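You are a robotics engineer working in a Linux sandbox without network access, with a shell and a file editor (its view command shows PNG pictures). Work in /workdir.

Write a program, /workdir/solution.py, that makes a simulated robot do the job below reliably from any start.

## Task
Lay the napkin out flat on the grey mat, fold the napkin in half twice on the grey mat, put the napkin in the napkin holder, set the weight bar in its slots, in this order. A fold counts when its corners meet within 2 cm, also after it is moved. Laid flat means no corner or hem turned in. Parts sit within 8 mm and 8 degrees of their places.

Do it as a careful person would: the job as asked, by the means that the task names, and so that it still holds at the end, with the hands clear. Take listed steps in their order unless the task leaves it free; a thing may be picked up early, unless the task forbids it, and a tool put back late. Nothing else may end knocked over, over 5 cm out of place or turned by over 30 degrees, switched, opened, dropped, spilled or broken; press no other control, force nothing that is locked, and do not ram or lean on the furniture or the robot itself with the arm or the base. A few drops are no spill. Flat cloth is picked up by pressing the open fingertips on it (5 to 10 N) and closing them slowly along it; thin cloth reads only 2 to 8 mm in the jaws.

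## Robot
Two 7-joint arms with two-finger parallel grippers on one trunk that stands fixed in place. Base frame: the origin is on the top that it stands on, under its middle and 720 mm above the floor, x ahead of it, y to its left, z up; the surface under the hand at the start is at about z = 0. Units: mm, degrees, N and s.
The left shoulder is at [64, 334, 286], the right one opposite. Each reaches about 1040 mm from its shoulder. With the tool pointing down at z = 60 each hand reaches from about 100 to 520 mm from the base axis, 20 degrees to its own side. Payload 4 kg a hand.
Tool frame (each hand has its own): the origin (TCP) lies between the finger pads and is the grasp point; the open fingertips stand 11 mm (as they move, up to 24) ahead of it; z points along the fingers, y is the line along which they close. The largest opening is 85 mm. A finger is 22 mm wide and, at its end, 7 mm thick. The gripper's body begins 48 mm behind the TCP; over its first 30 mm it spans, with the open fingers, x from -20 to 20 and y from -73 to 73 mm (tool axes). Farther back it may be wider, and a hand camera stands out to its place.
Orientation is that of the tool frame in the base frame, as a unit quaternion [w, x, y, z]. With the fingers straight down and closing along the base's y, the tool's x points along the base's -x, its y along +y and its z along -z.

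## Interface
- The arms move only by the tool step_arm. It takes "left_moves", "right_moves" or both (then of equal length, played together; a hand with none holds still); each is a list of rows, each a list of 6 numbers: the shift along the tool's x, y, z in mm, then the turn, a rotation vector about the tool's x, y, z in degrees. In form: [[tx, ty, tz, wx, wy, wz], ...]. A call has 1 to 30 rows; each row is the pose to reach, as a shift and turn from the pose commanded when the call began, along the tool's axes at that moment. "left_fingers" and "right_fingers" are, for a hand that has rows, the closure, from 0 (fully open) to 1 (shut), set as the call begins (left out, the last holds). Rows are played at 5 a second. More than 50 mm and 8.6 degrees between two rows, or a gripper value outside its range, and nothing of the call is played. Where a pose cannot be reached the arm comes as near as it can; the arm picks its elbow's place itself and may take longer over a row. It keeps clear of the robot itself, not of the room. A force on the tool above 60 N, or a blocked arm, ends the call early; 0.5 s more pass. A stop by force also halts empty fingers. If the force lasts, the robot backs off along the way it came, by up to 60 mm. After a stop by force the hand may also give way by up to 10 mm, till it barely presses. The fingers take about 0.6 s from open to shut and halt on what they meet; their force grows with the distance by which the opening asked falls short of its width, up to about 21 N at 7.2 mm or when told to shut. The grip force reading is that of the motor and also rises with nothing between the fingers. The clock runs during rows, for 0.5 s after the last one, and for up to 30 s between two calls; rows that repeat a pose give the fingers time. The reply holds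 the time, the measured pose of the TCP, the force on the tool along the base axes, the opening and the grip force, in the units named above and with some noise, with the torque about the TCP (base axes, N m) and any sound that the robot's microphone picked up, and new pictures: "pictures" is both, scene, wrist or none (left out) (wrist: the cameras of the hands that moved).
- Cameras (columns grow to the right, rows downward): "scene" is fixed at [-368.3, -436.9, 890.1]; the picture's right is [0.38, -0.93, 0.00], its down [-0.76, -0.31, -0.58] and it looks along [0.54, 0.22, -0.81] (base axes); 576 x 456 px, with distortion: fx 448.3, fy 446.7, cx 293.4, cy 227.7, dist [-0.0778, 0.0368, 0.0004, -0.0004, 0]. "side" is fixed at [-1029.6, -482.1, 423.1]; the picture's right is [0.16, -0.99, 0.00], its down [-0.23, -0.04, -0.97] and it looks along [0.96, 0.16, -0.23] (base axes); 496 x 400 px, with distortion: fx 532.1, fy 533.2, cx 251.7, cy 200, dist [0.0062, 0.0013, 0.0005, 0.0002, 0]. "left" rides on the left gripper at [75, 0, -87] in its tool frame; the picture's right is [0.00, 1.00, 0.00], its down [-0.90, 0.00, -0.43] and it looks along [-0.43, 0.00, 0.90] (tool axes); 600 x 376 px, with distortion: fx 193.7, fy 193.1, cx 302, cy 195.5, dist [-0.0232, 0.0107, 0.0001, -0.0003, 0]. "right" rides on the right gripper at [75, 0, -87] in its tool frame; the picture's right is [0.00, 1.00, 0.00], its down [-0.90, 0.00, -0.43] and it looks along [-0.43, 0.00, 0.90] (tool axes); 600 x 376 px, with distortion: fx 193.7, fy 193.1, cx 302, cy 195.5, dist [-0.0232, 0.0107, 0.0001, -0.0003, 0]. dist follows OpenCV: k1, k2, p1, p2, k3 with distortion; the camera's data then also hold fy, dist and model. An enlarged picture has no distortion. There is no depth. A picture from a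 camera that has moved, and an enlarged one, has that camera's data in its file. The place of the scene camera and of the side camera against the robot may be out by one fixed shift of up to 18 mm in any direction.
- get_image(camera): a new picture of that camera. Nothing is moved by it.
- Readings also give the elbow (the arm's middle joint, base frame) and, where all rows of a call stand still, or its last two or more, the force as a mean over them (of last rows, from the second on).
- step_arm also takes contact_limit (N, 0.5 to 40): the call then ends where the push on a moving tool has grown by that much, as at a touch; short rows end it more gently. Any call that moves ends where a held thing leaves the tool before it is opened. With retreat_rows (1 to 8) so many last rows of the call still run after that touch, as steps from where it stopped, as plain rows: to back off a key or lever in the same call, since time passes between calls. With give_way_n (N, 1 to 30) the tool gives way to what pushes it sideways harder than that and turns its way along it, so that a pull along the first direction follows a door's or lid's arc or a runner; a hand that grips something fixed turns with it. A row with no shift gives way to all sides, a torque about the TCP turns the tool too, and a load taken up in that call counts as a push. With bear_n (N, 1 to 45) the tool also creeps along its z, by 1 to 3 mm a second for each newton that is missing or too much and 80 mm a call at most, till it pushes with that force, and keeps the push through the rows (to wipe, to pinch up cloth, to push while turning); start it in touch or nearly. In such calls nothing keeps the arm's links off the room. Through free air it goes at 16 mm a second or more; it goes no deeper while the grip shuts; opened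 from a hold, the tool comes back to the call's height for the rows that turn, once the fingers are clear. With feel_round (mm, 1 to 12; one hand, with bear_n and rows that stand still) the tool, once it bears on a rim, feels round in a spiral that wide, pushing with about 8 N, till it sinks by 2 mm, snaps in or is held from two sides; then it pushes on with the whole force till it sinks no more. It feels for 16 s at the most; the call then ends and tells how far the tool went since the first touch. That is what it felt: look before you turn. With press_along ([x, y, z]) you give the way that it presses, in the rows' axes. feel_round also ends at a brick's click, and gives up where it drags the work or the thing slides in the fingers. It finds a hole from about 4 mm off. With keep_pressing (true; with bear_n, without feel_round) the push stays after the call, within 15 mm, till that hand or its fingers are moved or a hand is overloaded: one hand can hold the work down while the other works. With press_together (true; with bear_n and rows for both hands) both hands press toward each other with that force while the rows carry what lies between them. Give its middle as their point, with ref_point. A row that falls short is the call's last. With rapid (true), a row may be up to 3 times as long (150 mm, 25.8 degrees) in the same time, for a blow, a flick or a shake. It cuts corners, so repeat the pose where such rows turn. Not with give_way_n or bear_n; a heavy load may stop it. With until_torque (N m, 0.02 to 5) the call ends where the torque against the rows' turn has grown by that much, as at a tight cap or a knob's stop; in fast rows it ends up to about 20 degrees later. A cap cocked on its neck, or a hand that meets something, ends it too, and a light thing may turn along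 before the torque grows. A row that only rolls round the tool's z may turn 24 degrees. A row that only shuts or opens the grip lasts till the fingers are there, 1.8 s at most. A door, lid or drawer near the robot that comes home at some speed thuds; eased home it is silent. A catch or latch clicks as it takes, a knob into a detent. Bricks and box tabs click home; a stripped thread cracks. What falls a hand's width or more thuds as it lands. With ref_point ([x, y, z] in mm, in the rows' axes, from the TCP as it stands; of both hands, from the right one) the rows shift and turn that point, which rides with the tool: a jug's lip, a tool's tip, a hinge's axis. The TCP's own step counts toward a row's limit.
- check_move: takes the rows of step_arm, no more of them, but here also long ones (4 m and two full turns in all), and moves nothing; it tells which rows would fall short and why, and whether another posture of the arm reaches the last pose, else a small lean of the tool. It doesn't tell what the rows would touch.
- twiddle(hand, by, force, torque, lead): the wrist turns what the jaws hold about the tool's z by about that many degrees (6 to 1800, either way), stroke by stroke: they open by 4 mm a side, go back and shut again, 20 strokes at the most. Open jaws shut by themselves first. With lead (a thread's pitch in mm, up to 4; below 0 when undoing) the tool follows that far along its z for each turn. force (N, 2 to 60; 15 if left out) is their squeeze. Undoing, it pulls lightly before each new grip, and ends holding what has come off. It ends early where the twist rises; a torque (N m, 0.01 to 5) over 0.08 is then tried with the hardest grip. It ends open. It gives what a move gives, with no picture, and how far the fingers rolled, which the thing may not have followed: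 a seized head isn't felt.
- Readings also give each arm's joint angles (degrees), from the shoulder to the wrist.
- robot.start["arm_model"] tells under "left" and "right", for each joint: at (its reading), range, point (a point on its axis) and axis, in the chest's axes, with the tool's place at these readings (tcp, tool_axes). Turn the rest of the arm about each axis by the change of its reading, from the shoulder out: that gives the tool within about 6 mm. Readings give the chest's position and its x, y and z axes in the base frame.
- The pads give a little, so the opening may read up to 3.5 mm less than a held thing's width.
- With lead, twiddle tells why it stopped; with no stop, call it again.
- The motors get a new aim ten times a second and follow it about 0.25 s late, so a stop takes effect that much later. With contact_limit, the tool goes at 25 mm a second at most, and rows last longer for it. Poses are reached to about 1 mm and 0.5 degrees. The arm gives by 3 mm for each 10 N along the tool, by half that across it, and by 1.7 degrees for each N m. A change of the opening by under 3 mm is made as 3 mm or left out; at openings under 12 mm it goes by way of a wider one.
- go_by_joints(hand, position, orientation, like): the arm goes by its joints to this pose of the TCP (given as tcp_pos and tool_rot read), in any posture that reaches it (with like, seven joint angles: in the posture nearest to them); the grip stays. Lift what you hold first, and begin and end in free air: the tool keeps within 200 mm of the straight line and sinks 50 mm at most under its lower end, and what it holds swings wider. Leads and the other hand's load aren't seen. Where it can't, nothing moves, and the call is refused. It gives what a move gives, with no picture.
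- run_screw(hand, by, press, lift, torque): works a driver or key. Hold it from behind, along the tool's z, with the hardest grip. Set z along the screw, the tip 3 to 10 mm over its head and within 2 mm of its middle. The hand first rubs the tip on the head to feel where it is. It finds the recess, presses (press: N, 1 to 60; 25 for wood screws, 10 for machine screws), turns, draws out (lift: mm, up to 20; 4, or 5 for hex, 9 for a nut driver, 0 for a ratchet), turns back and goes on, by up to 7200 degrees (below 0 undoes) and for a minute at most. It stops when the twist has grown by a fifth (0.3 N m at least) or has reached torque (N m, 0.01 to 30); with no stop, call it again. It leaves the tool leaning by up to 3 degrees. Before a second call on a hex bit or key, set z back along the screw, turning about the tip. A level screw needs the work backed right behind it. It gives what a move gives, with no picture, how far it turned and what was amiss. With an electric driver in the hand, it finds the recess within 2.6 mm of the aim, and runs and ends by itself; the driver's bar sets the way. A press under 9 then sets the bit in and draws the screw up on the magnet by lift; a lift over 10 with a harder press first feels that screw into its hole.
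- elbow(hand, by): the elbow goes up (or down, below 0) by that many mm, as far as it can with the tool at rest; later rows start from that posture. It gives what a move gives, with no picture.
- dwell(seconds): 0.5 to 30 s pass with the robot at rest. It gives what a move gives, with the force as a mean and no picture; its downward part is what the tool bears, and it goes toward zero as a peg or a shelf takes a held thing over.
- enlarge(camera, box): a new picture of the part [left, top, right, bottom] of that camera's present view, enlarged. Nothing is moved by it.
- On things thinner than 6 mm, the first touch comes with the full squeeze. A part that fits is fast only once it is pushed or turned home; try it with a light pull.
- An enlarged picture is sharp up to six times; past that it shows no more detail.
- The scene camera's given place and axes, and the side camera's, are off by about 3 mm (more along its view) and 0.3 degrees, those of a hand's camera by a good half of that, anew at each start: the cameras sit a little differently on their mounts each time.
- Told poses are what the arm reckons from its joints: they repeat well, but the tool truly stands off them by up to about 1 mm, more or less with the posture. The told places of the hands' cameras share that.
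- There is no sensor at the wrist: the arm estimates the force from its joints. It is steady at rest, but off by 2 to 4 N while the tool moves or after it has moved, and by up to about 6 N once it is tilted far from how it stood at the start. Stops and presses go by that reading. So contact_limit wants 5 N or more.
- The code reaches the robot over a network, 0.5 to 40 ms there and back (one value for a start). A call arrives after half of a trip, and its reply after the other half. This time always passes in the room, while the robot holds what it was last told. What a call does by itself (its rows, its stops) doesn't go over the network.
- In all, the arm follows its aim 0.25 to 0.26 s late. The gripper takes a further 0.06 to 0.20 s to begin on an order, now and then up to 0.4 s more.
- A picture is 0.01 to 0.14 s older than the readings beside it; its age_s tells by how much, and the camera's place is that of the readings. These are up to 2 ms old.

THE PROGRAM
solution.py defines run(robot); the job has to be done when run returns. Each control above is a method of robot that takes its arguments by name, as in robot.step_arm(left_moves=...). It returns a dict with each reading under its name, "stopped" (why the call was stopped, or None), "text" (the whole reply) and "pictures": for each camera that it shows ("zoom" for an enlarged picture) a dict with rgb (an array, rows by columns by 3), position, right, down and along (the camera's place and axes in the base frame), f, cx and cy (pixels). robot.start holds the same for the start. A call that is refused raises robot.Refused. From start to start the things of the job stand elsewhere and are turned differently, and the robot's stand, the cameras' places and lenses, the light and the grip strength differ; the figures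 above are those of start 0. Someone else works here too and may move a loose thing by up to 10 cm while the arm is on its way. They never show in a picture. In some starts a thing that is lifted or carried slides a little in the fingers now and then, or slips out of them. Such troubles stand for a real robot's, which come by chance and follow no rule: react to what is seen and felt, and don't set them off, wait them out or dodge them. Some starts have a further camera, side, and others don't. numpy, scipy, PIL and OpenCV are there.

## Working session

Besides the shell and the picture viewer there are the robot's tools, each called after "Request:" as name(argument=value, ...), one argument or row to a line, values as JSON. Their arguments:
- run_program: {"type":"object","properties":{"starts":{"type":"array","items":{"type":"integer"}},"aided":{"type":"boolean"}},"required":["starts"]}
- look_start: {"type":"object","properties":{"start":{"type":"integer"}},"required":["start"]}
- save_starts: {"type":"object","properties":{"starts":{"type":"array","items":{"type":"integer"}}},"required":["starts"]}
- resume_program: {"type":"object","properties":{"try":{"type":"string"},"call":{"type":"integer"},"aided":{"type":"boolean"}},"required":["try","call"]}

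Start 0 reads:
time: 0.0
left_tcp_pos: [535.8, -90.6, 236.6]
left_tool_rot: [0.0, 0.0, 1.0, 0.0]
left_wrist_force: [0.0, 0.0, 0.0]
left_torque: [0.0, 0.0, 0.0]
left_grip_width: 85.1
left_finger_force: 0.1
left_joint angles: [42.7, 49.6, 4.2, 42.7, -3.2, 87.8, 140.1]
left_elbow: [299.0, 115.9, 558.1]
right_tcp_pos: [427.3, -536.8, 309.4]
right_tool_rot: [0.0, 0.002, 1.0, 0.0]
right_wrist_force: [0.0, 0.0, 0.0]
right_torque: [0.0, 0.0, 0.0]
right_grip_width: 85.1
right_finger_force: 0.1
right_joint angles: [-2.5, 17.5, 37.1, 88.2, -10.6, 78.0, -139.7]
right_elbow: [189.9, -342.0, 686.0]
chest position: [-0.1, 0.0, 285.7]
chest axes: [[1.0, 0.0, 0.0], [0.0, 1.0, 0.0], [0.0, 0.0, 1.0]]
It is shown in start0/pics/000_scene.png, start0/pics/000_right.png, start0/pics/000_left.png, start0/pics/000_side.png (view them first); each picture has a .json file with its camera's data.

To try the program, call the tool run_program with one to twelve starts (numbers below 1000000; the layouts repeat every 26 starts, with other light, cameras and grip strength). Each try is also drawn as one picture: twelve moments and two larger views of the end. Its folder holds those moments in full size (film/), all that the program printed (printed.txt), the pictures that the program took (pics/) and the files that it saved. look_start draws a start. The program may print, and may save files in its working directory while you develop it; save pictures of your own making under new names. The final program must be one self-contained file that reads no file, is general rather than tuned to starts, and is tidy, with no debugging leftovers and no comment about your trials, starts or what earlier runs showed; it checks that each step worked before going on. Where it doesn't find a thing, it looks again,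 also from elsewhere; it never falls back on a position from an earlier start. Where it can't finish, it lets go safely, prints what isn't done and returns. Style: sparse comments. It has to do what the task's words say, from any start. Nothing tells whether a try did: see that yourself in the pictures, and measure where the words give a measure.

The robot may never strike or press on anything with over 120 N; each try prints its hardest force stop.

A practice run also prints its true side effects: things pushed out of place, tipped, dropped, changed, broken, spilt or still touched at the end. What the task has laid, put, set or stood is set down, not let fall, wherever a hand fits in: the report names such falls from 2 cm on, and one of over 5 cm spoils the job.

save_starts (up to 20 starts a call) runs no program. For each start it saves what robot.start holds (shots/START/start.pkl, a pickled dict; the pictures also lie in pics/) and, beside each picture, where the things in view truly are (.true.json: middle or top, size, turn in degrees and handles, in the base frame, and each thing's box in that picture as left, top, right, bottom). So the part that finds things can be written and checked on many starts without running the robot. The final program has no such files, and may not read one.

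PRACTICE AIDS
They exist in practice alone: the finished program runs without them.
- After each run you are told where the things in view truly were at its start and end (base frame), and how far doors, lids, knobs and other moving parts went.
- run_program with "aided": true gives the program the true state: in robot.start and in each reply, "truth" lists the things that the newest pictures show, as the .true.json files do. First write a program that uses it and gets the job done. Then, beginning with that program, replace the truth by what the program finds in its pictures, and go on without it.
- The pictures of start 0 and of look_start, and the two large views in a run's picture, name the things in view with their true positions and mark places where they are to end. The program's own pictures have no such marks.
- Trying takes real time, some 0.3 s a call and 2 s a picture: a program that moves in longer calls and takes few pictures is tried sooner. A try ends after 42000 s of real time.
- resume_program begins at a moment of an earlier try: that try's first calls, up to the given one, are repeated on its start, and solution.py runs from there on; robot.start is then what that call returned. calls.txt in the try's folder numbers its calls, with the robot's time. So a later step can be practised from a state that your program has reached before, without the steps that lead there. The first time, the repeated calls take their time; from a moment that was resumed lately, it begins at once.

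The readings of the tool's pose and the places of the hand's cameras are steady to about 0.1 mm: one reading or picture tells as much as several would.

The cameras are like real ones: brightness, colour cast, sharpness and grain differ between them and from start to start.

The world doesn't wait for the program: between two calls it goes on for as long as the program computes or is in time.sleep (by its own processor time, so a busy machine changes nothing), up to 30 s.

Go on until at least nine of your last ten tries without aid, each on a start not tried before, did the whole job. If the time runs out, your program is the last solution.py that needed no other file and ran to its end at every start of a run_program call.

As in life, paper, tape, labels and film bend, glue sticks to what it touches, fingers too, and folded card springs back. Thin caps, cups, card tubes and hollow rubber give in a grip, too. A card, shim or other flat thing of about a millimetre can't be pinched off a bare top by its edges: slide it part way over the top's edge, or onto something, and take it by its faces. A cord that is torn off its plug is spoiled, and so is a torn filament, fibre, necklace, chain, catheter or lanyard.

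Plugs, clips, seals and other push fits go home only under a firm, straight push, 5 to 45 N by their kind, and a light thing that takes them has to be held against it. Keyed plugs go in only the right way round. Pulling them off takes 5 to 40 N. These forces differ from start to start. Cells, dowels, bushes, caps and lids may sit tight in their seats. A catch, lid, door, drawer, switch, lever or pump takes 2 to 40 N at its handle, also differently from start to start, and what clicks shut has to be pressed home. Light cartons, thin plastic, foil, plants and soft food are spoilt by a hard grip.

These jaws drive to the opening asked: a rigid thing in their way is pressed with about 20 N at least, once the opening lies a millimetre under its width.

```bash
cd /workdir; ls -laR . | head -50; cat start0/pics/*.json; nproc; python3 -V
```

```text
.:
total 16
drwxr-xr-x  4 agent agent 4096 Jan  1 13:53 .
drwxr-xr-x 22 root  root  4096 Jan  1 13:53 ..
drwxr-xr-x  2 agent agent 4096 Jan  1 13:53 pics
drwxr-xr-x  3 agent agent 4096 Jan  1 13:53 start0

./pics:
total 8
drwxr-xr-x 2 agent agent 4096 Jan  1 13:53 .
drwxr-xr-x 4 agent agent 4096 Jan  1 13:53 ..

./start0:
total 12
drwxr-xr-x 3 agent agent 4096 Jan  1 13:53 .
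drwxr-xr-x 4 agent agent 4096 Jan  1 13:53 ..
drwxr-xr-x 2 agent agent 4096 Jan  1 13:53 pics

./start0/pics:
total 1168
drwxr-xr-x 2 agent agent   4096 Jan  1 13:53 .
drwxr-xr-x 3 agent agent   4096 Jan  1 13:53 ..
-rw-r--r-- 1 agent agent    270 Jan  1  1970 000_left.json
-rw-r--r-- 1 agent agent 253808 Jan  1  1970 000_left.png
-rw-r--r-- 1 agent agent    270 Jan  1  1970 000_right.json
-rw-r--r-- 1 agent agent 292633 Jan  1  1970 000_right.png
-rw-r--r-- 1 agent agent    275 Jan  1  1970 000_scene.json
-rw-r--r-- 1 agent agent 329234 Jan  1  1970 000_scene.png
-rw-r--r-- 1 agent agent    275 Jan  1  1970 000_side.json
-rw-r--r-- 1 agent agent 290560 Jan  1  1970 000_side.png
{"position": [460.1, -90.4, 323.6], "right": [0.0022, 1.0, 0.0009], "down": [0.9018, -0.0024, 0.432], "along": [0.432, -0.0001, -0.9018], "f": 193.7, "cx": 302.0, "cy": 195.5, "fy": 193.1, "dist": [-0.0232, 0.0107, 0.0001, -0.0003, 0], "model": "radial", "age_s": 0.095}{"position": [351.9, -537.1, 397.2], "right": [0.0046, 1.0, 0.0011], "down": [0.9023, -0.0046, 0.431], "along": [0.431, -0.001, -0.9024], "f": 193.7, "cx": 302.0, "cy": 195.5, "fy": 193.1, "dist": [-0.0232, 0.0107, 0.0001, -0.0003, 0], "model": "radial", "age_s": 0.077}{"position": [-368.3, -436.9, 890.1], "right": [0.3754, -0.9268, 0.0], "down": [-0.7551, -0.3059, -0.5799], "along": [0.5374, 0.2177, -0.8147], "f": 448.3, "cx": 293.4, "cy": 227.7, "fy": 446.7, "dist": [-0.0778, 0.0368, 0.0004, -0.0004, 0], "model": "radial", "age_s": 0.09}{"position": [-1029.6, -482.1, 423.1], "right": [0.1626, -0.9867, 0.0], "down": [-0.2302, -0.0379, -0.9724], "along": [0.9595, 0.1581, -0.2333], "f": 532.1, "cx": 251.7, "cy": 200.0, "fy": 533.2, "dist": [0.0062, 0.0013, 0.0005, 0.0002, 0], "model": "radial", "age_s": 0.096}2
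Python 3.13.15
```

View /workdir/start0/pics/000_scene.png

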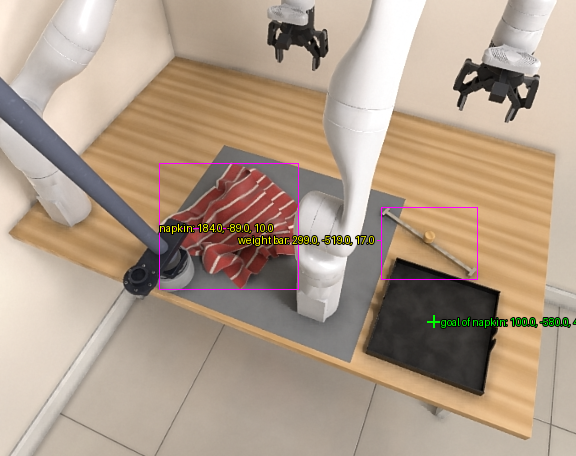

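View /workdir/start0/pics/000_right.png

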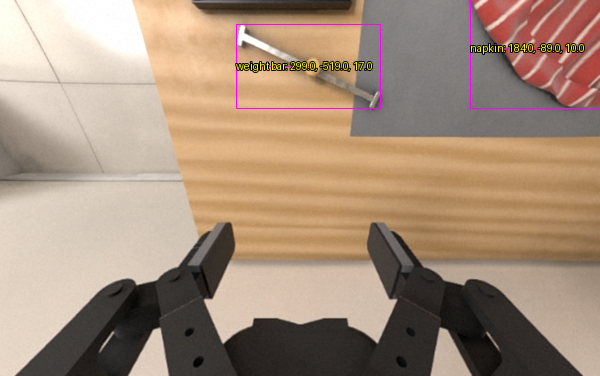

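View /workdir/start0/pics/000_left.png

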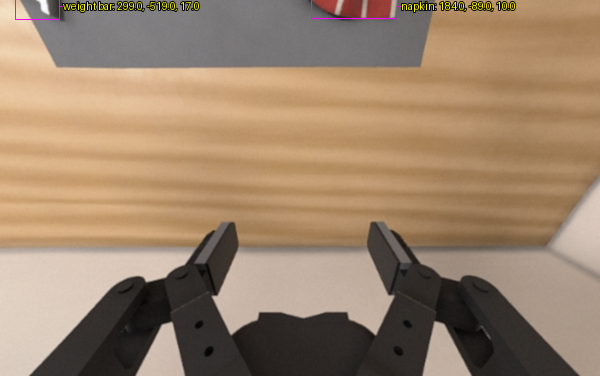

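View /workdir/start0/pics/000_side.png

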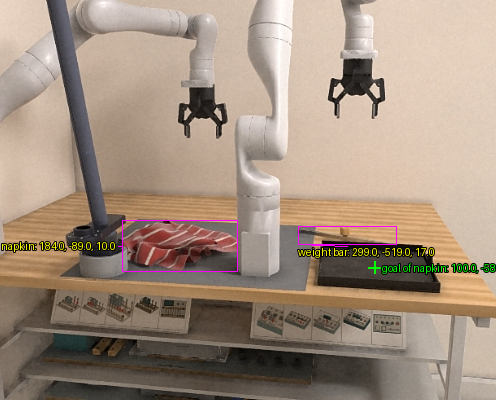

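Request:
save_starts(
  starts=[0,1,2,3,4,5,6,7,8,9,10,11,12,13,14,15,16,17,18,19],
)

```text
shots/0: start.pkl, pics/000_scene.true.json, pics/000_right.true.json, pics/000_left.true.json, pics/000_side.true.json
shots/1: start.pkl, pics/000_scene.true.json, pics/000_right.true.json, pics/000_left.true.json, pics/000_side.true.json
shots/2: start.pkl, pics/000_scene.true.json, pics/000_right.true.json, pics/000_left.true.json, pics/000_side.true.json
shots/3: start.pkl, pics/000_scene.true.json, pics/000_right.true.json, pics/000_left.true.json, pics/000_side.true.json
shots/4: start.pkl, pics/000_scene.true.json, pics/000_right.true.json, pics/000_left.true.json, pics/000_side.true.json
shots/5: start.pkl, pics/000_scene.true.json, pics/000_right.true.json, pics/000_left.true.json, pics/000_side.true.json
shots/6: start.pkl, pics/000_scene.true.json, pics/000_right.true.json, pics/000_left.true.json, pics/000_side.true.json
shots/7: start.pkl, pics/000_scene.true.json, pics/000_right.true.json, pics/000_left.true.json, pics/000_side.true.json
shots/8: start.pkl, pics/000_scene.true.json, pics/000_right.true.json, pics/000_left.true.json, pics/000_side.true.json
shots/9: start.pkl, pics/000_scene.true.json, pics/000_right.true.json, pics/000_left.true.json, pics/000_side.true.json
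shots/10: start.pkl, pics/000_scene.true.json, pics/000_right.true.json, pics/000_left.true.json, pics/000_side.true.json
shots/11: start.pkl, pics/000_scene.true.json, pics/000_right.true.json, pics/000_left.true.json, pics/000_side.true.json
shots/12: start.pkl, pics/000_scene.true.json, pics/000_right.true.json, pics/000_left.true.json, pics/000_side.true.json
shots/13: start.pkl, pics/000_scene.true.json, pics/000_right.true.json, pics/000_left.true.json, pics/000_side.true.json
shots/14: start.pkl, pics/000_scene.true.json, pics/000_right.true.json, pics/000_left.true.json, pics/000_side.true.json
shots/15: start.pkl, pics/000_scene.true.json, pics/000_right.true.json, pics/000_left.true.json, pics/000_side.true.json
shots/16: start.pkl, pics/000_scene.true.json, pics/000_right.true.json, pics/000_left.true.json, pics/000_side.true.json
shots/17: start.pkl, pics/000_scene.true.json, pics/000_right.true.json, pics/000_left.true.json, pics/000_side.true.json
shots/18: start.pkl, pics/000_scene.true.json, pics/000_right.true.json, pics/000_left.true.json, pics/000_side.true.json
shots/19: start.pkl, pics/000_scene.true.json, pics/000_right.true.json, pics/000_left.true.json, pics/000_side.true.json
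```

Request:
save_starts(
  starts=[20,21,22,23,24,25],
)

```text
shots/20: start.pkl, pics/000_scene.true.json, pics/000_right.true.json, pics/000_left.true.json, pics/000_side.true.json
shots/21: start.pkl, pics/000_scene.true.json, pics/000_right.true.json, pics/000_left.true.json, pics/000_side.true.json
shots/22: start.pkl, pics/000_scene.true.json, pics/000_right.true.json, pics/000_left.true.json, pics/000_side.true.json
shots/23: start.pkl, pics/000_scene.true.json, pics/000_right.true.json, pics/000_left.true.json, pics/000_side.true.json
shots/24: start.pkl, pics/000_scene.true.json, pics/000_right.true.json, pics/000_left.true.json, pics/000_side.true.json
shots/25: start.pkl, pics/000_scene.true.json, pics/000_right.true.json, pics/000_left.true.json, pics/000_side.true.json
```

```bash
cd /workdir; ls shots/0 shots/0/pics; cat shots/0/pics/000_scene.true.json; echo; python3 -c "
import pickle
s=pickle.load(open('shots/0/start.pkl','rb'))
for k,v in s.items():
    if k=='pictures':
        for c,p in v.items(): print(c,{a:(b if a!='rgb' else b.shape) for a,b in p.items()})
    else: print(k,':',v)
"
for i in $(seq 0 25); do echo $i; cat shots/$i/pics/000_scene.true.json | tr -d '\n '; echo; done
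```

```text
shots/0:
pics
start.pkl

shots/0/pics:
000_left.json
000_left.png
000_left.true.json
000_right.json
000_right.png
000_right.true.json
000_scene.json
000_scene.png
000_scene.true.json
000_side.json
000_side.png
000_side.true.json
{"time_s": 0.0, "things": [{"name": "napkin", "centre": [184.0, -89.0, 10.0], "corners": [[99.0, 96.0, 8.0], [20.0, -163.0, 1.0], [190.0, -290.0, 2.0], [357.0, 31.0, 1.0]], "top_z": 45.0, "own_corners": [[99.0, 96.0, 8.0], [20.0, -163.0, 1.0], [156.0, -241.0, 4.0], [326.0, 29.0, 2.0]], "lies_open": 0.57, "box": [159, 163, 298, 289]}, {"name": "grey mat", "top": [182.0, -180.0, 0.0], "size": [520.0, 460.0], "yaw": -90.0}, {"name": "napkin holder", "top": [100.0, -580.0, 4.0], "size": [228.0, 228.0], "yaw": -90.0}, {"name": "weight bar", "centre": [299.0, -519.0, 17.0], "size": [256.0, 28.0, 34.0], "yaw": -112.0, "tilt": 0, "foot_top_z": [0.0, 34.0], "box": [381, 207, 477, 279]}]}
stopped : None
text : time: 0.0
left_tcp_pos: [535.8, -90.6, 236.6]
left_tool_rot: [0.0, 0.0, 1.0, 0.0]
left_wrist_force: [0.0, 0.0, 0.0]
left_torque: [0.0, 0.0, 0.0]
left_grip_width: 85.1
left_finger_force: 0.1
left_joint angles: [42.7, 49.6, 4.2, 42.7, -3.2, 87.8, 140.1]
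left_elbow: [299.0, 115.9, 558.1]
right_tcp_pos: [427.3, -536.8, 309.4]
right_tool_rot: [0.0, 0.002, 1.0, 0.0]
right_wrist_force: [0.0, 0.0, 0.0]
right_torque: [0.0, 0.0, 0.0]
right_grip_width: 85.1
right_finger_force: 0.1
right_joint angles: [-2.5, 17.5, 37.1, 88.2, -10.6, 78.0, -139.7]
right_elbow: [189.9, -342.0, 686.0]
chest position: [-0.1, 0.0, 285.7]
chest axes: [[1.0, 0.0, 0.0], [0.0, 1.0, 0.0], [0.0, 0.0, 1.0]]
time : 0.0
left_tcp_pos : [535.8, -90.6, 236.6]
left_tool_rot : [0.0, 0.0, 1.0, 0.0]
left_wrist_force : [0.0, 0.0, 0.0]
left_torque : [0.0, 0.0, 0.0]
left_grip_width : 85.1
left_finger_force : 0.1
left_joint angles : [42.7, 49.6, 4.2, 42.7, -3.2, 87.8, 140.1]
left_elbow : [299.0, 115.9, 558.1]
right_tcp_pos : [427.3, -536.8, 309.4]
right_tool_rot : [0.0, 0.002, 1.0, 0.0]
right_wrist_force : [0.0, 0.0, 0.0]
right_torque : [0.0, 0.0, 0.0]
right_grip_width : 85.1
right_finger_force : 0.1
right_joint angles : [-2.5, 17.5, 37.1, 88.2, -10.6, 78.0, -139.7]
right_elbow : [189.9, -342.0, 686.0]
chest position : [-0.1, 0.0, 285.7]
chest axes : [[1.0, 0.0, 0.0], [0.0, 1.0, 0.0], [0.0, 0.0, 1.0]]
scene {'position': array([-368.3, -436.9,  890.1]), 'right': array([ 0.3754, -0.9268,  0.    ]), 'down': array([-0.7551, -0.3059, -0.5799]), 'along': array([ 0.5374,  0.2177, -0.8147]), 'f': 448.3, 'cx': 293.4, 'cy': 227.7, 'fy': 446.7, 'dist': array([-0.0778,  0.0368,  0.0004, -0.0004,  0.    ]), 'model': 'radial', 'age_s': 0.09, 'rgb': (456, 576, 3)}
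right {'position': array([ 351.9, -537.1,  397.2]), 'right': array([0.0046, 1.    , 0.0011]), 'down': array([ 0.9023, -0.0046,  0.431 ]), 'along': array([ 0.431 , -0.001 , -0.9024]), 'f': 193.7, 'cx': 302.0, 'cy': 195.5, 'fy': 193.1, 'dist': array([-0.0232,  0.0107,  0.0001, -0.0003,  0.    ]), 'model': 'radial', 'age_s': 0.077, 'rgb': (376, 600, 3)}
left {'position': array([460.1, -90.4, 323.6]), 'right': array([2.2e-03, 1.0e+00, 9.0e-04]), 'down': array([ 0.9018, -0.0024,  0.432 ]), 'along': array([ 4.320e-01, -1.000e-04, -9.018e-01]), 'f': 193.7, 'cx': 302.0, 'cy': 195.5, 'fy': 193.1, 'dist': array([-0.0232,  0.0107,  0.0001, -0.0003,  0.    ]), 'model': 'radial', 'age_s': 0.095, 'rgb': (376, 600, 3)}
side {'position': array([-1029.6,  -482.1,   423.1]), 'right': array([ 0.1626, -0.9867,  0.    ]), 'down': array([-0.2302, -0.0379, -0.9724]), 'along': array([ 0.9595,  0.1581, -0.2333]), 'f': 532.1, 'cx': 251.7, 'cy': 200.0, 'fy': 533.2, 'dist': array([0.0062, 0.0013, 0.0005, 0.0002, 0.    ]), 'model': 'radial', 'age_s': 0.096, 'rgb': (400, 496, 3)}
arm_model : {'left': {'at': [42.74, 49.56, 4.19, 42.66, -3.2, 87.83, 140.11], 'range': [[-175.0, 175.0], [-126.0, 126.0], [-175.0, 175.0], [2.0, 145.0], [-175.0, 175.0], [-117.0, 117.0], [-175.0, 175.0]], 'point': [[60.0, 330.0, -128.3], [63.6, 333.9, 0.0], [185.6, 230.0, 136.5], [299.1, 116.4, 272.6], [454.8, -22.1, 264.5], [535.8, -90.1, 260.5], [535.8, -90.3, 93.1]], 'axis': [[0.0, 0.0, -1.0], [0.6787, 0.7344, 0.0], [0.559, -0.5165, 0.6487], [0.6421, 0.7646, 0.0556], [0.7666, -0.6411, -0.0373], [0.6415, 0.7671, -0.0001], [0.0003, -0.0005, -1.0]], 'slides': [False, False, False, False, False, False, False], 'tcp': [535.8, -90.4, -49.0], 'tool_axes': [[-1.0, 0.0002, -0.0003], [0.0002, 1.0, -0.0005], [0.0003, -0.0005, -1.0]]},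 'right': {'at': [-2.48, 17.48, 37.07, 88.17, -10.64, 77.96, -139.67], 'range': [[-175.0, 175.0], [-126.0, 126.0], [-175.0, 175.0], [2.0, 145.0], [-175.0, 175.0], [-117.0, 117.0], [-175.0, 175.0]], 'point': [[60.0, -330.0, -128.3], [59.8, -335.4, 0.0], [122.6, -344.5, 200.7], [189.6, -342.3, 400.2], [348.5, -469.8, 355.5], [427.4, -536.9, 333.3], [427.4, -536.8, 165.9]], 'axis': [[0.0, 0.0, 1.0], [0.0433, 0.9991, 0.0], [-0.3001, 0.013, -0.9538], [0.6089, 0.7723, -0.181], [-0.7435, 0.6352, 0.209], [0.6495, 0.7604, -0.0005], [0.0006, 0.0001, 1.0]], 'slides': [False, False, False, False, False, False, False], 'tcp': [427.3, -536.8, 23.8], 'tool_axes': [[-1.0, 0.0031, 0.0006], [0.0031, 1.0, -0.0001], [-0.0006, -0.0001, -1.0]]}}
0
{"time_s":0.0,"things":[{"name":"napkin","centre":[184.0,-89.0,10.0],"corners":[[99.0,96.0,8.0],[20.0,-163.0,1.0],[190.0,-290.0,2.0],[357.0,31.0,1.0]],"top_z":45.0,"own_corners":[[99.0,96.0,8.0],[20.0,-163.0,1.0],[156.0,-241.0,4.0],[326.0,29.0,2.0]],"lies_open":0.57,"box":[159,163,298,289]},{"name":"greymat","top":[182.0,-180.0,0.0],"size":[520.0,460.0],"yaw":-90.0},{"name":"napkinholder","top":[100.0,-580.0,4.0],"size":[228.0,228.0],"yaw":-90.0},{"name":"weightbar","centre":[299.0,-519.0,17.0],"size":[256.0,28.0,34.0],"yaw":-112.0,"tilt":0,"foot_top_z":[0.0,34.0],"box":[381,207,477,279]}]}
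1
{"time_s":0.0,"things":[{"name":"napkin","centre":[239.0,-159.0,11.0],"corners":[[129.0,10.0,8.0],[87.0,-256.0,1.0],[248.0,-341.0,4.0],[371.0,-14.0,3.0]],"top_z":45.0,"own_corners":[[129.0,10.0,8.0],[87.0,-256.0,1.0],[210.0,-273.0,13.0],[341.0,-21.0,1.0]],"lies_open":0.53,"box":[179,194,298,295]},{"name":"greymat","top":[182.0,-180.0,0.0],"size":[520.0,460.0],"yaw":-90.0},{"name":"napkinholder","top":[100.0,-580.0,4.0],"size":[228.0,228.0],"yaw":-90.0},{"name":"weightbar","centre":[267.0,-630.0,17.0],"size":[256.0,28.0,34.0],"yaw":90.0,"tilt":0,"foot_top_z":[0.0,34.0],"box":[385,229,485,247]},{"name":"napkinholder","centre":[100.0,-580.0,21.0],"size":[236.0,236.0,42.0],"yaw":-90.0,"tilt":0,"foot_top_z":[0.0,42.0],"box":[370,248,485,346]}]}
2
{"time_s":0.0,"things":[{"name":"napkin","centre":[209.0,-63.0,10.0],"corners":[[352.0,112.0,24.0],[65.0,79.0,1.0],[72.0,-196.0,1.0],[258.0,-232.0,1.0]],"top_z":41.0,"own_corners":[[65.0,79.0,1.0],[72.0,-196.0,1.0],[211.0,-198.0,12.0],[352.0,112.0,24.0]],"lies_open":0.56,"box":[140,212,265,305]},{"name":"greymat","top":[182.0,-180.0,0.0],"size":[520.0,460.0],"yaw":-90.0},{"name":"napkinholder","top":[100.0,-580.0,4.0],"size":[228.0,228.0],"yaw":-90.0},{"name":"weightbar","centre":[273.0,-563.0,17.0],"size":[256.0,28.0,34.0],"yaw":-83.0,"tilt":0,"foot_top_z":[0.0,34.0],"box":[335,243,426,258]},{"name":"napkinholder","centre":[100.0,-580.0,21.0],"size":[236.0,236.0,42.0],"yaw":-90.0,"tilt":0,"foot_top_z":[0.0,42.0],"box":[344,261,447,354]}]}
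3
{"time_s":0.0,"things":[{"name":"napkin","centre":[221.0,-142.0,11.0],"corners":[[320.0,28.0,1.0],[81.0,-4.0,1.0],[103.0,-277.0,1.0],[284.0,-310.0,2.0]],"top_z":48.0,"own_corners":[[81.0,-4.0,1.0],[103.0,-277.0,1.0],[221.0,-274.0,2.0],[278.0,8.0,2.0]],"lies_open":0.53,"box":[174,229,296,309]},{"name":"napkinholder","top":[100.0,-580.0,4.0],"size":[228.0,228.0],"yaw":-90.0},{"name":"weightbar","centre":[293.0,-529.0,17.0],"size":[256.0,28.0,34.0],"yaw":-82.0,"tilt":0,"foot_top_z":[0.0,34.0],"box":[345,240,445,260]}]}
4
{"time_s":0.0,"things":[{"name":"napkin","centre":[215.0,-120.0,10.0],"corners":[[74.0,35.0,1.0],[73.0,-244.0,1.0],[268.0,-297.0,1.0],[350.0,6.0,10.0]],"top_z":43.0,"own_corners":[[74.0,35.0,1.0],[73.0,-244.0,1.0],[212.0,-250.0,13.0],[299.0,17.0,2.0]],"lies_open":0.57,"box":[163,205,277,295]},{"name":"greymat","top":[182.0,-180.0,0.0],"size":[520.0,460.0],"yaw":-90.0},{"name":"napkinholder","top":[100.0,-580.0,4.0],"size":[228.0,228.0],"yaw":-90.0},{"name":"weightbar","centre":[283.0,-641.0,17.0],"size":[256.0,28.0,34.0],"yaw":79.0,"tilt":0,"foot_top_z":[0.0,34.0],"box":[381,234,481,266]},{"name":"napkinholder","centre":[100.0,-580.0,21.0],"size":[236.0,236.0,42.0],"yaw":-90.0,"tilt":0,"foot_top_z":[0.0,42.0],"box":[352,255,461,349]}]}
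5
{"time_s":0.0,"things":[{"name":"napkin","centre":[235.0,-65.0,12.0],"corners":[[367.0,108.0,3.0],[85.0,71.0,14.0],[97.0,-201.0,1.0],[315.0,-216.0,1.0]],"top_z":50.0,"own_corners":[[85.0,71.0,14.0],[97.0,-201.0,1.0],[256.0,-192.0,2.0],[367.0,108.0,3.0]],"lies_open":0.56,"box":[229,125,350,244]},{"name":"greymat","top":[182.0,-130.0,0.0],"size":[520.0,460.0],"yaw":-90.0},{"name":"napkinholder","top":[100.0,-530.0,4.0],"size":[228.0,228.0],"yaw":-90.0},{"name":"weightbar","centre":[296.0,-474.0,17.0],"size":[256.0,28.0,34.0],"yaw":-77.0,"tilt":0,"foot_top_z":[0.0,34.0],"box":[384,232,486,289]},{"name":"napkinholder","centre":[100.0,-530.0,21.0],"size":[236.0,236.0,42.0],"yaw":-90.0,"tilt":0,"foot_top_z":[0.0,42.0],"box":[329,260,478,401]}]}
6
{"time_s":0.0,"things":[{"name":"napkin","centre":[223.0,-140.0,10.0],"corners":[[337.0,30.0,5.0],[77.0,4.0,1.0],[87.0,-268.0,1.0],[283.0,-304.0,8.0]],"top_z":43.0,"own_corners":[[77.0,4.0,1.0],[87.0,-268.0,1.0],[228.0,-286.0,1.0],[293.0,24.0,1.0]],"lies_open":0.55,"box":[185,158,290,262]},{"name":"greymat","top":[182.0,-180.0,0.0],"size":[520.0,460.0],"yaw":-90.0},{"name":"napkinholder","top":[100.0,-580.0,4.0],"size":[228.0,228.0],"yaw":-90.0},{"name":"weightbar","centre":[298.0,-495.0,17.0],"size":[256.0,28.0,34.0],"yaw":-94.0,"tilt":0,"foot_top_z":[0.0,34.0],"box":[354,206,455,253]}]}
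7
{"time_s":0.0,"things":[{"name":"napkin","centre":[267.0,-108.0,11.0],"corners":[[317.0,104.0,4.0],[80.0,-24.0,1.0],[197.0,-272.0,1.0],[398.0,-248.0,1.0]],"top_z":45.0,"own_corners":[[80.0,-24.0,1.0],[197.0,-272.0,1.0],[341.0,-230.0,4.0],[317.0,104.0,4.0]],"lies_open":0.58,"box":[149,218,293,316]},{"name":"greymat","top":[182.0,-180.0,0.0],"size":[520.0,460.0],"yaw":-90.0},{"name":"napkinholder","top":[100.0,-580.0,4.0],"size":[228.0,228.0],"yaw":-90.0},{"name":"weightbar","centre":[271.0,-450.0,17.0],"size":[256.0,28.0,34.0],"yaw":-79.0,"tilt":0,"foot_top_z":[0.0,34.0],"box":[353,241,411,257]}]}
8
{"time_s":0.0,"things":[{"name":"napkin","centre":[208.0,-118.0,11.0],"corners":[[108.0,52.0,1.0],[57.0,-217.0,1.0],[223.0,-292.0,3.0],[343.0,26.0,13.0]],"top_z":44.0,"own_corners":[[108.0,52.0,1.0],[57.0,-217.0,1.0],[187.0,-249.0,6.0],[298.0,14.0,1.0]],"lies_open":0.52,"box":[199,178,304,283]},{"name":"greymat","top":[182.0,-180.0,0.0],"size":[520.0,460.0],"yaw":-90.0},{"name":"napkinholder","top":[100.0,-580.0,4.0],"size":[228.0,228.0],"yaw":-90.0},{"name":"weightbar","centre":[275.0,-477.0,17.0],"size":[256.0,28.0,34.0],"yaw":-91.0,"tilt":0,"foot_top_z":[0.0,34.0],"box":[342,237,431,286]},{"name":"napkinholder","centre":[100.0,-580.0,21.0],"size":[236.0,236.0,42.0],"yaw":-90.0,"tilt":0,"foot_top_z":[0.0,42.0],"box":[334,271,460,400]}]}
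9
{"time_s":0.0,"things":[{"name":"napkin","centre":[263.0,-126.0,12.0],"corners":[[169.0,49.0,1.0],[106.0,-214.0,1.0],[302.0,-276.0,7.0],[396.0,13.0,17.0]],"top_z":47.0,"own_corners":[[169.0,49.0,1.0],[106.0,-214.0,1.0],[229.0,-245.0,19.0],[394.0,11.0,32.0]],"lies_open":0.51,"box":[181,196,300,281]},{"name":"greymat","top":[182.0,-180.0,0.0],"size":[520.0,460.0],"yaw":-90.0},{"name":"napkinholder","top":[100.0,-580.0,4.0],"size":[228.0,228.0],"yaw":-90.0},{"name":"weightbar","centre":[274.0,-534.0,17.0],"size":[256.0,28.0,34.0],"yaw":-89.0,"tilt":0,"foot_top_z":[0.0,34.0],"box":[359,238,462,259]},{"name":"napkinholder","centre":[100.0,-580.0,21.0],"size":[236.0,236.0,42.0],"yaw":-90.0,"tilt":0,"foot_top_z":[0.0,42.0],"box":[376,255,491,345]}]}
10
{"time_s":0.0,"things":[{"name":"napkin","centre":[213.0,-107.0,10.0],"corners":[[302.0,74.0,1.0],[58.0,20.0,1.0],[100.0,-248.0,1.0],[275.0,-275.0,2.0]],"top_z":45.0,"own_corners":[[58.0,20.0,1.0],[100.0,-248.0,1.0],[217.0,-226.0,25.0],[264.0,46.0,2.0]],"lies_open":0.54,"box":[177,208,285,295]},{"name":"greymat","top":[182.0,-180.0,0.0],"size":[520.0,460.0],"yaw":-90.0},{"name":"napkinholder","top":[100.0,-580.0,4.0],"size":[228.0,228.0],"yaw":-90.0},{"name":"weightbar","centre":[275.0,-670.0,17.0],"size":[256.0,28.0,34.0],"yaw":80.0,"tilt":0,"foot_top_z":[0.0,34.0],"box":[406,251,508,295]},{"name":"napkinholder","centre":[100.0,-580.0,21.0],"size":[236.0,236.0,42.0],"yaw":-90.0,"tilt":0,"foot_top_z":[0.0,42.0],"box":[358,269,474,385]}]}
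11
{"time_s":0.0,"things":[{"name":"napkin","centre":[199.0,-152.0,10.0],"corners":[[139.0,38.0,1.0],[30.0,-213.0,1.0],[175.0,-337.0,12.0],[402.0,-52.0,21.0]],"top_z":44.0,"own_corners":[[139.0,38.0,1.0],[30.0,-213.0,1.0],[144.0,-271.0,18.0],[402.0,-52.0,21.0]],"lies_open":0.54,"box":[196,143,314,274]},{"name":"greymat","top":[182.0,-180.0,0.0],"size":[520.0,460.0],"yaw":-90.0},{"name":"napkinholder","top":[100.0,-580.0,4.0],"size":[228.0,228.0],"yaw":-90.0},{"name":"weightbar","centre":[298.0,-572.0,17.0],"size":[256.0,28.0,34.0],"yaw":-77.0,"tilt":0,"foot_top_z":[0.0,34.0],"box":[388,231,494,264]}]}
12
{"time_s":0.0,"things":[{"name":"napkin","centre":[193.0,-150.0,11.0],"corners":[[129.0,37.0,1.0],[25.0,-216.0,1.0],[179.0,-337.0,4.0],[337.0,-28.0,1.0]],"top_z":46.0,"own_corners":[[129.0,37.0,1.0],[25.0,-216.0,1.0],[153.0,-303.0,2.0],[294.0,-48.0,3.0]],"lies_open":0.53,"box":[208,197,311,304]},{"name":"greymat","top":[182.0,-180.0,0.0],"size":[520.0,460.0],"yaw":-90.0},{"name":"napkinholder","top":[100.0,-580.0,4.0],"size":[228.0,228.0],"yaw":-90.0},{"name":"weightbar","centre":[278.0,-510.0,17.0],"size":[256.0,28.0,34.0],"yaw":93.0,"tilt":0,"foot_top_z":[0.0,34.0],"box":[363,250,460,291]},{"name":"napkinholder","centre":[100.0,-580.0,21.0],"size":[236.0,236.0,42.0],"yaw":-90.0,"tilt":0,"foot_top_z":[0.0,42.0],"box":[353,278,476,399]}]}
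13
{"time_s":0.0,"things":[{"name":"napkin","centre":[233.0,-118.0,10.0],"corners":[[252.0,80.0,1.0],[52.0,-37.0,1.0],[171.0,-284.0,1.0],[363.0,-256.0,1.0]],"top_z":47.0,"own_corners":[[52.0,-37.0,1.0],[171.0,-284.0,1.0],[328.0,-260.0,4.0],[222.0,45.0,1.0]],"lies_open":0.53,"box":[204,160,308,245]},{"name":"greymat","top":[182.0,-180.0,0.0],"size":[520.0,460.0],"yaw":-90.0},{"name":"napkinholder","top":[100.0,-580.0,4.0],"size":[228.0,228.0],"yaw":-90.0},{"name":"weightbar","centre":[298.0,-532.0,17.0],"size":[256.0,28.0,34.0],"yaw":-82.0,"tilt":0,"foot_top_z":[0.0,34.0],"box":[388,223,503,266]},{"name":"napkinholder","centre":[100.0,-580.0,21.0],"size":[236.0,236.0,42.0],"yaw":-90.0,"tilt":0,"foot_top_z":[0.0,42.0],"box":[361,253,513,403]}]}
14
{"time_s":0.0,"things":[{"name":"napkin","centre":[218.0,-121.0,11.0],"corners":[[155.0,64.0,1.0],[55.0,-190.0,1.0],[257.0,-271.0,10.0],[354.0,1.0,5.0]],"top_z":45.0,"own_corners":[[155.0,64.0,1.0],[55.0,-190.0,1.0],[170.0,-231.0,19.0],[315.0,-20.0,4.0]],"lies_open":0.52,"box":[158,219,304,308]},{"name":"greymat","top":[182.0,-180.0,0.0],"size":[520.0,460.0],"yaw":-90.0},{"name":"napkinholder","top":[100.0,-580.0,4.0],"size":[228.0,228.0],"yaw":-90.0},{"name":"weightbar","centre":[280.0,-570.0,17.0],"size":[256.0,28.0,34.0],"yaw":-98.0,"tilt":0,"foot_top_z":[0.0,34.0],"box":[355,225,453,243]},{"name":"napkinholder","centre":[100.0,-580.0,21.0],"size":[236.0,236.0,42.0],"yaw":-90.0,"tilt":0,"foot_top_z":[0.0,42.0],"box":[369,244,503,327]}]}
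15
{"time_s":0.0,"things":[{"name":"napkin","centre":[253.0,-35.0,11.0],"corners":[[306.0,150.0,3.0],[91.0,86.0,1.0],[154.0,-182.0,1.0],[352.0,-200.0,1.0]],"top_z":46.0,"own_corners":[[91.0,86.0,1.0],[154.0,-182.0,1.0],[311.0,-185.0,3.0],[283.0,127.0,2.0]],"lies_open":0.54,"box":[148,196,286,275]},{"name":"greymat","top":[182.0,-180.0,0.0],"size":[520.0,460.0],"yaw":-90.0},{"name":"napkinholder","top":[100.0,-580.0,4.0],"size":[228.0,228.0],"yaw":-90.0},{"name":"weightbar","centre":[294.0,-616.0,17.0],"size":[256.0,28.0,34.0],"yaw":-77.0,"tilt":0,"foot_top_z":[0.0,34.0],"box":[392,243,496,260]}]}
16
{"time_s":0.0,"things":[{"name":"napkin","centre":[270.0,-94.0,10.0],"corners":[[187.0,85.0,1.0],[112.0,-180.0,1.0],[273.0,-283.0,3.0],[427.0,40.0,3.0]],"top_z":43.0,"own_corners":[[187.0,85.0,1.0],[112.0,-180.0,1.0],[231.0,-221.0,9.0],[381.0,42.0,1.0]],"lies_open":0.54,"box":[180,156,304,257]},{"name":"greymat","top":[182.0,-180.0,0.0],"size":[520.0,460.0],"yaw":-90.0},{"name":"napkinholder","top":[100.0,-580.0,4.0],"size":[228.0,228.0],"yaw":-90.0},{"name":"weightbar","centre":[282.0,-525.0,17.0],"size":[256.0,28.0,34.0],"yaw":96.0,"tilt":0,"foot_top_z":[0.0,34.0],"box":[379,226,492,256]},{"name":"napkinholder","centre":[100.0,-580.0,21.0],"size":[236.0,236.0,42.0],"yaw":-90.0,"tilt":0,"foot_top_z":[0.0,42.0],"box":[382,249,517,380]}]}
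17
{"time_s":0.0,"things":[{"name":"napkin","centre":[255.0,-62.0,9.0],"corners":[[172.0,120.0,8.0],[97.0,-141.0,1.0],[267.0,-258.0,2.0],[387.0,70.0,1.0]],"top_z":42.0,"own_corners":[[172.0,120.0,8.0],[97.0,-141.0,1.0],[232.0,-210.0,8.0],[345.0,53.0,9.0]],"lies_open":0.54,"box":[200,169,314,258]},{"name":"greymat","top":[182.0,-180.0,0.0],"size":[520.0,460.0],"yaw":-90.0},{"name":"napkinholder","top":[100.0,-580.0,4.0],"size":[228.0,228.0],"yaw":-90.0},{"name":"weightbar","centre":[300.0,-514.0,17.0],"size":[256.0,28.0,34.0],"yaw":-86.0,"tilt":0,"foot_top_z":[0.0,34.0],"box":[370,238,466,282]},{"name":"napkinholder","centre":[100.0,-580.0,21.0],"size":[236.0,236.0,42.0],"yaw":-90.0,"tilt":0,"foot_top_z":[0.0,42.0],"box":[350,269,480,403]}]}
18
{"time_s":0.0,"things":[{"name":"napkin","centre":[263.0,-122.0,10.0],"corners":[[361.0,41.0,7.0],[116.0,21.0,1.0],[142.0,-254.0,1.0],[343.0,-301.0,1.0]],"top_z":44.0,"own_corners":[[116.0,21.0,1.0],[142.0,-254.0,1.0],[280.0,-261.0,6.0],[336.0,53.0,28.0]],"lies_open":0.55,"box":[173,194,300,289]},{"name":"greymat","top":[182.0,-180.0,0.0],"size":[520.0,460.0],"yaw":-90.0},{"name":"napkinholder","top":[100.0,-580.0,4.0],"size":[228.0,228.0],"yaw":-90.0},{"name":"weightbar","centre":[272.0,-606.0,17.0],"size":[256.0,28.0,34.0],"yaw":-97.0,"tilt":0,"foot_top_z":[0.0,34.0],"box":[385,247,493,286]}]}
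19
{"time_s":0.0,"things":[{"name":"napkin","centre":[184.0,-84.0,11.0],"corners":[[92.0,95.0,5.0],[24.0,-170.0,1.0],[187.0,-262.0,10.0],[333.0,50.0,4.0]],"top_z":46.0,"own_corners":[[92.0,95.0,5.0],[24.0,-170.0,1.0],[146.0,-222.0,12.0],[303.0,55.0,9.0]],"lies_open":0.53,"box":[157,167,292,287]},{"name":"greymat","top":[182.0,-180.0,0.0],"size":[520.0,460.0],"yaw":-90.0},{"name":"napkinholder","top":[100.0,-580.0,4.0],"size":[228.0,228.0],"yaw":-90.0},{"name":"weightbar","centre":[279.0,-460.0,17.0],"size":[256.0,28.0,34.0],"yaw":82.0,"tilt":0,"foot_top_z":[0.0,34.0],"box":[356,219,452,269]}]}
20
{"time_s":0.0,"things":[{"name":"napkin","centre":[206.0,-129.0,11.0],"corners":[[112.0,58.0,1.0],[46.0,-214.0,1.0],[226.0,-315.0,12.0],[368.0,8.0,4.0]],"top_z":45.0,"own_corners":[[112.0,58.0,1.0],[46.0,-214.0,1.0],[200.0,-282.0,4.0],[368.0,8.0,4.0]],"lies_open":0.58,"box":[173,216,306,319]},{"name":"greymat","top":[182.0,-180.0,0.0],"size":[520.0,460.0],"yaw":-90.0},{"name":"napkinholder","top":[100.0,-580.0,4.0],"size":[228.0,228.0],"yaw":-90.0},{"name":"weightbar","centre":[277.0,-476.0,17.0],"size":[256.0,28.0,34.0],"yaw":-90.0,"tilt":0,"foot_top_z":[0.0,34.0],"box":[354,235,438,254]}]}
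21
{"time_s":0.0,"things":[{"name":"napkin","centre":[215.0,-169.0,11.0],"corners":[[146.0,22.0,1.0],[54.0,-237.0,1.0],[200.0,-345.0,20.0],[354.0,-43.0,3.0]],"top_z":46.0,"own_corners":[[146.0,22.0,1.0],[54.0,-237.0,1.0],[178.0,-331.0,14.0],[307.0,-50.0,4.0]],"lies_open":0.51,"box":[210,180,315,261]},{"name":"greymat","top":[182.0,-180.0,0.0],"size":[520.0,460.0],"yaw":-90.0},{"name":"napkinholder","top":[100.0,-580.0,4.0],"size":[228.0,228.0],"yaw":-90.0},{"name":"weightbar","centre":[275.0,-540.0,17.0],"size":[256.0,28.0,34.0],"yaw":-88.0,"tilt":0,"foot_top_z":[0.0,34.0],"box":[342,232,423,269]},{"name":"napkinholder","centre":[100.0,-580.0,21.0],"size":[236.0,236.0,42.0],"yaw":-90.0,"tilt":0,"foot_top_z":[0.0,42.0],"box":[315,249,423,345]}]}
22
{"time_s":0.0,"things":[{"name":"napkin","centre":[252.0,-140.0,12.0],"corners":[[325.0,57.0,27.0],[91.0,-24.0,1.0],[150.0,-290.0,1.0],[343.0,-291.0,1.0]],"top_z":44.0,"own_corners":[[91.0,-24.0,1.0],[150.0,-290.0,1.0],[294.0,-282.0,10.0],[325.0,57.0,27.0]],"lies_open":0.52,"box":[186,201,306,278]},{"name":"greymat","top":[182.0,-180.0,0.0],"size":[520.0,460.0],"yaw":-90.0},{"name":"napkinholder","top":[100.0,-580.0,4.0],"size":[228.0,228.0],"yaw":-90.0},{"name":"weightbar","centre":[291.0,-479.0,17.0],"size":[256.0,28.0,34.0],"yaw":-89.0,"tilt":0,"foot_top_z":[0.0,34.0],"box":[355,224,444,245]}]}
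23
{"time_s":0.0,"things":[{"name":"napkin","centre":[185.0,-159.0,10.0],"corners":[[74.0,9.0,1.0],[41.0,-262.0,1.0],[209.0,-346.0,5.0],[324.0,-14.0,3.0]],"top_z":46.0,"own_corners":[[74.0,9.0,1.0],[41.0,-262.0,1.0],[164.0,-279.0,13.0],[278.0,-26.0,2.0]],"lies_open":0.54,"box":[171,231,304,316]},{"name":"greymat","top":[182.0,-180.0,0.0],"size":[520.0,460.0],"yaw":-90.0},{"name":"napkinholder","top":[100.0,-580.0,4.0],"size":[228.0,228.0],"yaw":-90.0},{"name":"weightbar","centre":[272.0,-549.0,17.0],"size":[256.0,28.0,34.0],"yaw":-89.0,"tilt":0,"foot_top_z":[0.0,34.0],"box":[354,235,456,253]}]}
24
{"time_s":0.0,"things":[{"name":"napkin","centre":[266.0,-130.0,12.0],"corners":[[355.0,12.0,26.0],[101.0,-7.0,1.0],[161.0,-273.0,1.0],[354.0,-297.0,13.0]],"top_z":52.0,"own_corners":[[101.0,-7.0,1.0],[161.0,-273.0,1.0],[314.0,-282.0,11.0],[296.0,-13.0,34.0]],"lies_open":0.52,"box":[174,189,298,284]},{"name":"greymat","top":[182.0,-180.0,0.0],"size":[520.0,460.0],"yaw":-90.0},{"name":"napkinholder","top":[100.0,-580.0,4.0],"size":[228.0,228.0],"yaw":-90.0},{"name":"weightbar","centre":[294.0,-608.0,17.0],"size":[256.0,28.0,34.0],"yaw":-114.0,"tilt":0,"foot_top_z":[0.0,34.0],"box":[376,198,480,235]},{"name":"napkinholder","centre":[100.0,-580.0,21.0],"size":[236.0,236.0,42.0],"yaw":-90.0,"tilt":0,"foot_top_z":[0.0,42.0],"box":[374,234,504,327]}]}
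25
{"time_s":0.0,"things":[{"name":"napkin","centre":[247.0,-68.0,10.0],"corners":[[165.0,106.0,1.0],[92.0,-159.0,2.0],[257.0,-251.0,1.0],[389.0,71.0,2.0]],"top_z":41.0,"own_corners":[[165.0,106.0,1.0],[92.0,-159.0,2.0],[211.0,-177.0,2.0],[344.0,56.0,4.0]],"lies_open":0.53,"box":[147,201,291,287]},{"name":"greymat","top":[182.0,-180.0,0.0],"size":[520.0,460.0],"yaw":-90.0},{"name":"napkinholder","top":[100.0,-580.0,4.0],"size":[228.0,228.0],"yaw":-90.0},{"name":"weightbar","centre":[290.0,-459.0,17.0],"size":[256.0,28.0,34.0],"yaw":-103.0,"tilt":0,"foot_top_z":[0.0,34.0],"box":[338,234,431,266]},{"name":"napkinholder","centre":[100.0,-580.0,21.0],"size":[236.0,236.0,42.0],"yaw":-90.0,"tilt":0,"foot_top_z":[0.0,42.0],"box":[372,261,501,368]}]}
```

```bash
cd /workdir; mkdir -p w; python3 -c "
import pickle, numpy as np, cv2
ims=[]
for i in range(26):
    s=pickle.load(open(f'shots/{i}/start.pkl','rb'))
    im=s['pictures']['scene']['rgb'][:,:,::-1].copy()
    print(i,im.shape,list(s['pictures']),s['pictures']['scene']['position'],s['left_tcp_pos'],s['right_tcp_pos'],s['chest position'])
    im=cv2.resize(im,(576,456))
    cv2.putText(im,str(i),(10,30),0,1,(0,0,255),2)
    ims.append(im)
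ims.append(ims[0]*0)
for k in range(3):
    cv2.imwrite(f'w/m{k}.png',np.vstack([np.hstack(ims[k*9+r*3:k*9+r*3+3]) for r in range(3)]))
"
```

```text
0 (456, 576, 3) ['scene', 'right', 'left', 'side'] [-368.3 -436.9  890.1] [535.8, -90.6, 236.6] [427.3, -536.8, 309.4] [-0.1, 0.0, 285.7]
1 (456, 576, 3) ['scene', 'right', 'left', 'side'] [-406.5 -298.2  923.9] [376.7, -5.5, 343.9] [167.6, -662.5, 334.2] [-0.0, 0.0, 285.9]
2 (456, 576, 3) ['scene', 'right', 'left', 'side'] [-439.9 -370.5  869.3] [540.6, -54.2, 298.7] [208.7, -781.8, 294.0] [-0.1, 0.1, 285.8]
3 (456, 576, 3) ['scene', 'right', 'left', 'side'] [-804.5 -303.8  955.5] [543.2, -8.7, 311.1] [484.7, -575.3, 255.3] [-0.1, 0.0, 285.8]
4 (456, 576, 3) ['scene', 'right', 'left', 'side'] [-797.5 -442.9 1037.3] [373.5, -42.0, 331.3] [167.5, -662.4, 321.7] [0.0, -0.0, 285.8]
5 (456, 576, 3) ['scene', 'right', 'left', 'side'] [-443.8 -725.5 1174.1] [368.9, -74.2, 326.6] [449.1, -604.4, 254.4] [-0.1, -0.0, 285.7]
6 (456, 576, 3) ['scene', 'right', 'left', 'side'] [-405.8 -501.9  869.1] [375.7, -3.3, 254.6] [408.9, -600.4, 339.9] [-0.0, 0.0, 285.9]
7 (456, 576, 3) ['scene', 'right', 'left', 'side'] [-554.2 -235.8  703.6] [538.0, -78.0, 303.1] [419.1, -468.5, 341.1] [0.1, 0.1, 285.7]
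8 (456, 576, 3) ['scene', 'right', 'left', 'side'] [-312.3 -512.4  912.5] [543.3, -18.1, 310.9] [430.8, -617.0, 258.0] [-0.1, 0.0, 286.0]
9 (456, 576, 3) ['scene', 'right', 'left', 'side'] [-872.3 -435.4  901.1] [375.6, -23.6, 248.3] [363.5, -511.2, 341.5] [0.0, 0.1, 285.9]
10 (456, 576, 3) ['scene', 'right', 'left', 'side'] [-430.8 -443.3  875.4] [543.5, -16.8, 326.0] [169.0, -662.4, 321.1] [-0.1, 0.0, 285.8]
11 (456, 576, 3) ['scene', 'right', 'left', 'side'] [-521.9 -597.1 1185. ] [374.6, -34.4, 266.3] [463.6, -551.1, 323.0] [0.0, 0.1, 285.9]
12 (456, 576, 3) ['scene', 'right', 'left', 'side'] [-550.2 -564.3 1168.6] [543.2, -4.9, 329.9] [428.3, -502.3, 251.0] [-0.1, -0.1, 285.8]
13 (456, 576, 3) ['scene', 'right', 'left', 'side'] [-417.  -531.2  832.9] [452.2, -83.5, 252.0] [388.6, -525.1, 308.1] [0.1, -0.0, 285.6]
14 (456, 576, 3) ['scene', 'right', 'left', 'side'] [-559.1 -209.   689.3] [542.8, -26.4, 282.9] [426.2, -653.1, 240.4] [0.0, 0.0, 285.8]
15 (456, 576, 3) ['scene', 'right', 'left', 'side'] [-490.1 -392.3  791.1] [540.7, -46.8, 285.1] [457.8, -628.9, 276.9] [0.2, -0.0, 285.7]
16 (456, 576, 3) ['scene', 'right', 'left', 'side'] [-499.8 -457.9  774.2] [452.4, -84.4, 254.9] [378.6, -584.4, 322.9] [-0.0, 0.1, 285.6]
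17 (456, 576, 3) ['scene', 'right', 'left', 'side'] [-375.7 -512.6  861.9] [543.3, -9.6, 307.6] [400.7, -482.2, 291.9] [-0.1, 0.0, 285.9]
18 (456, 576, 3) ['scene', 'right', 'left', 'side'] [-391.3 -372.3  883.2] [542.9, -16.7, 318.6] [399.8, -558.0, 345.4] [-0.0, 0.1, 286.0]
19 (456, 576, 3) ['scene', 'right', 'left', 'side'] [-403.5 -456.7  879.8] [372.4, -53.9, 335.8] [417.2, -518.6, 331.6] [0.0, -0.0, 285.8]
20 (456, 576, 3) ['scene', 'right', 'left', 'side'] [-527.9 -298.9  742.2] [539.0, -69.6, 285.5] [435.5, -451.2, 342.8] [-0.0, -0.1, 285.7]
21 (456, 576, 3) ['scene', 'right', 'left', 'side'] [-833.6 -841.1 1386.6] [374.2, -36.7, 256.9] [423.6, -622.0, 275.1] [0.1, 0.0, 285.8]
22 (456, 576, 3) ['scene', 'right', 'left', 'side'] [-567.  -343.4  710.2] [375.4, -28.6, 263.0] [462.3, -593.5, 276.3] [-0.1, -0.1, 285.7]
23 (456, 576, 3) ['scene', 'right', 'left', 'side'] [-597.8 -256.8  657.8] [371.7, -58.1, 326.7] [487.1, -573.4, 261.3] [-0.2, 0.1, 285.6]
24 (456, 576, 3) ['scene', 'right', 'left', 'side'] [-500.5 -268.6  833.3] [376.1, -15.3, 259.4] [170.0, -662.3, 341.9] [-0.0, -0.1, 286.0]
25 (456, 576, 3) ['scene', 'right', 'left', 'side'] [-551.1 -393.8  698.2] [540.0, -60.2, 302.3] [432.1, -463.4, 258.0] [-0.1, -0.1, 285.8]
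```

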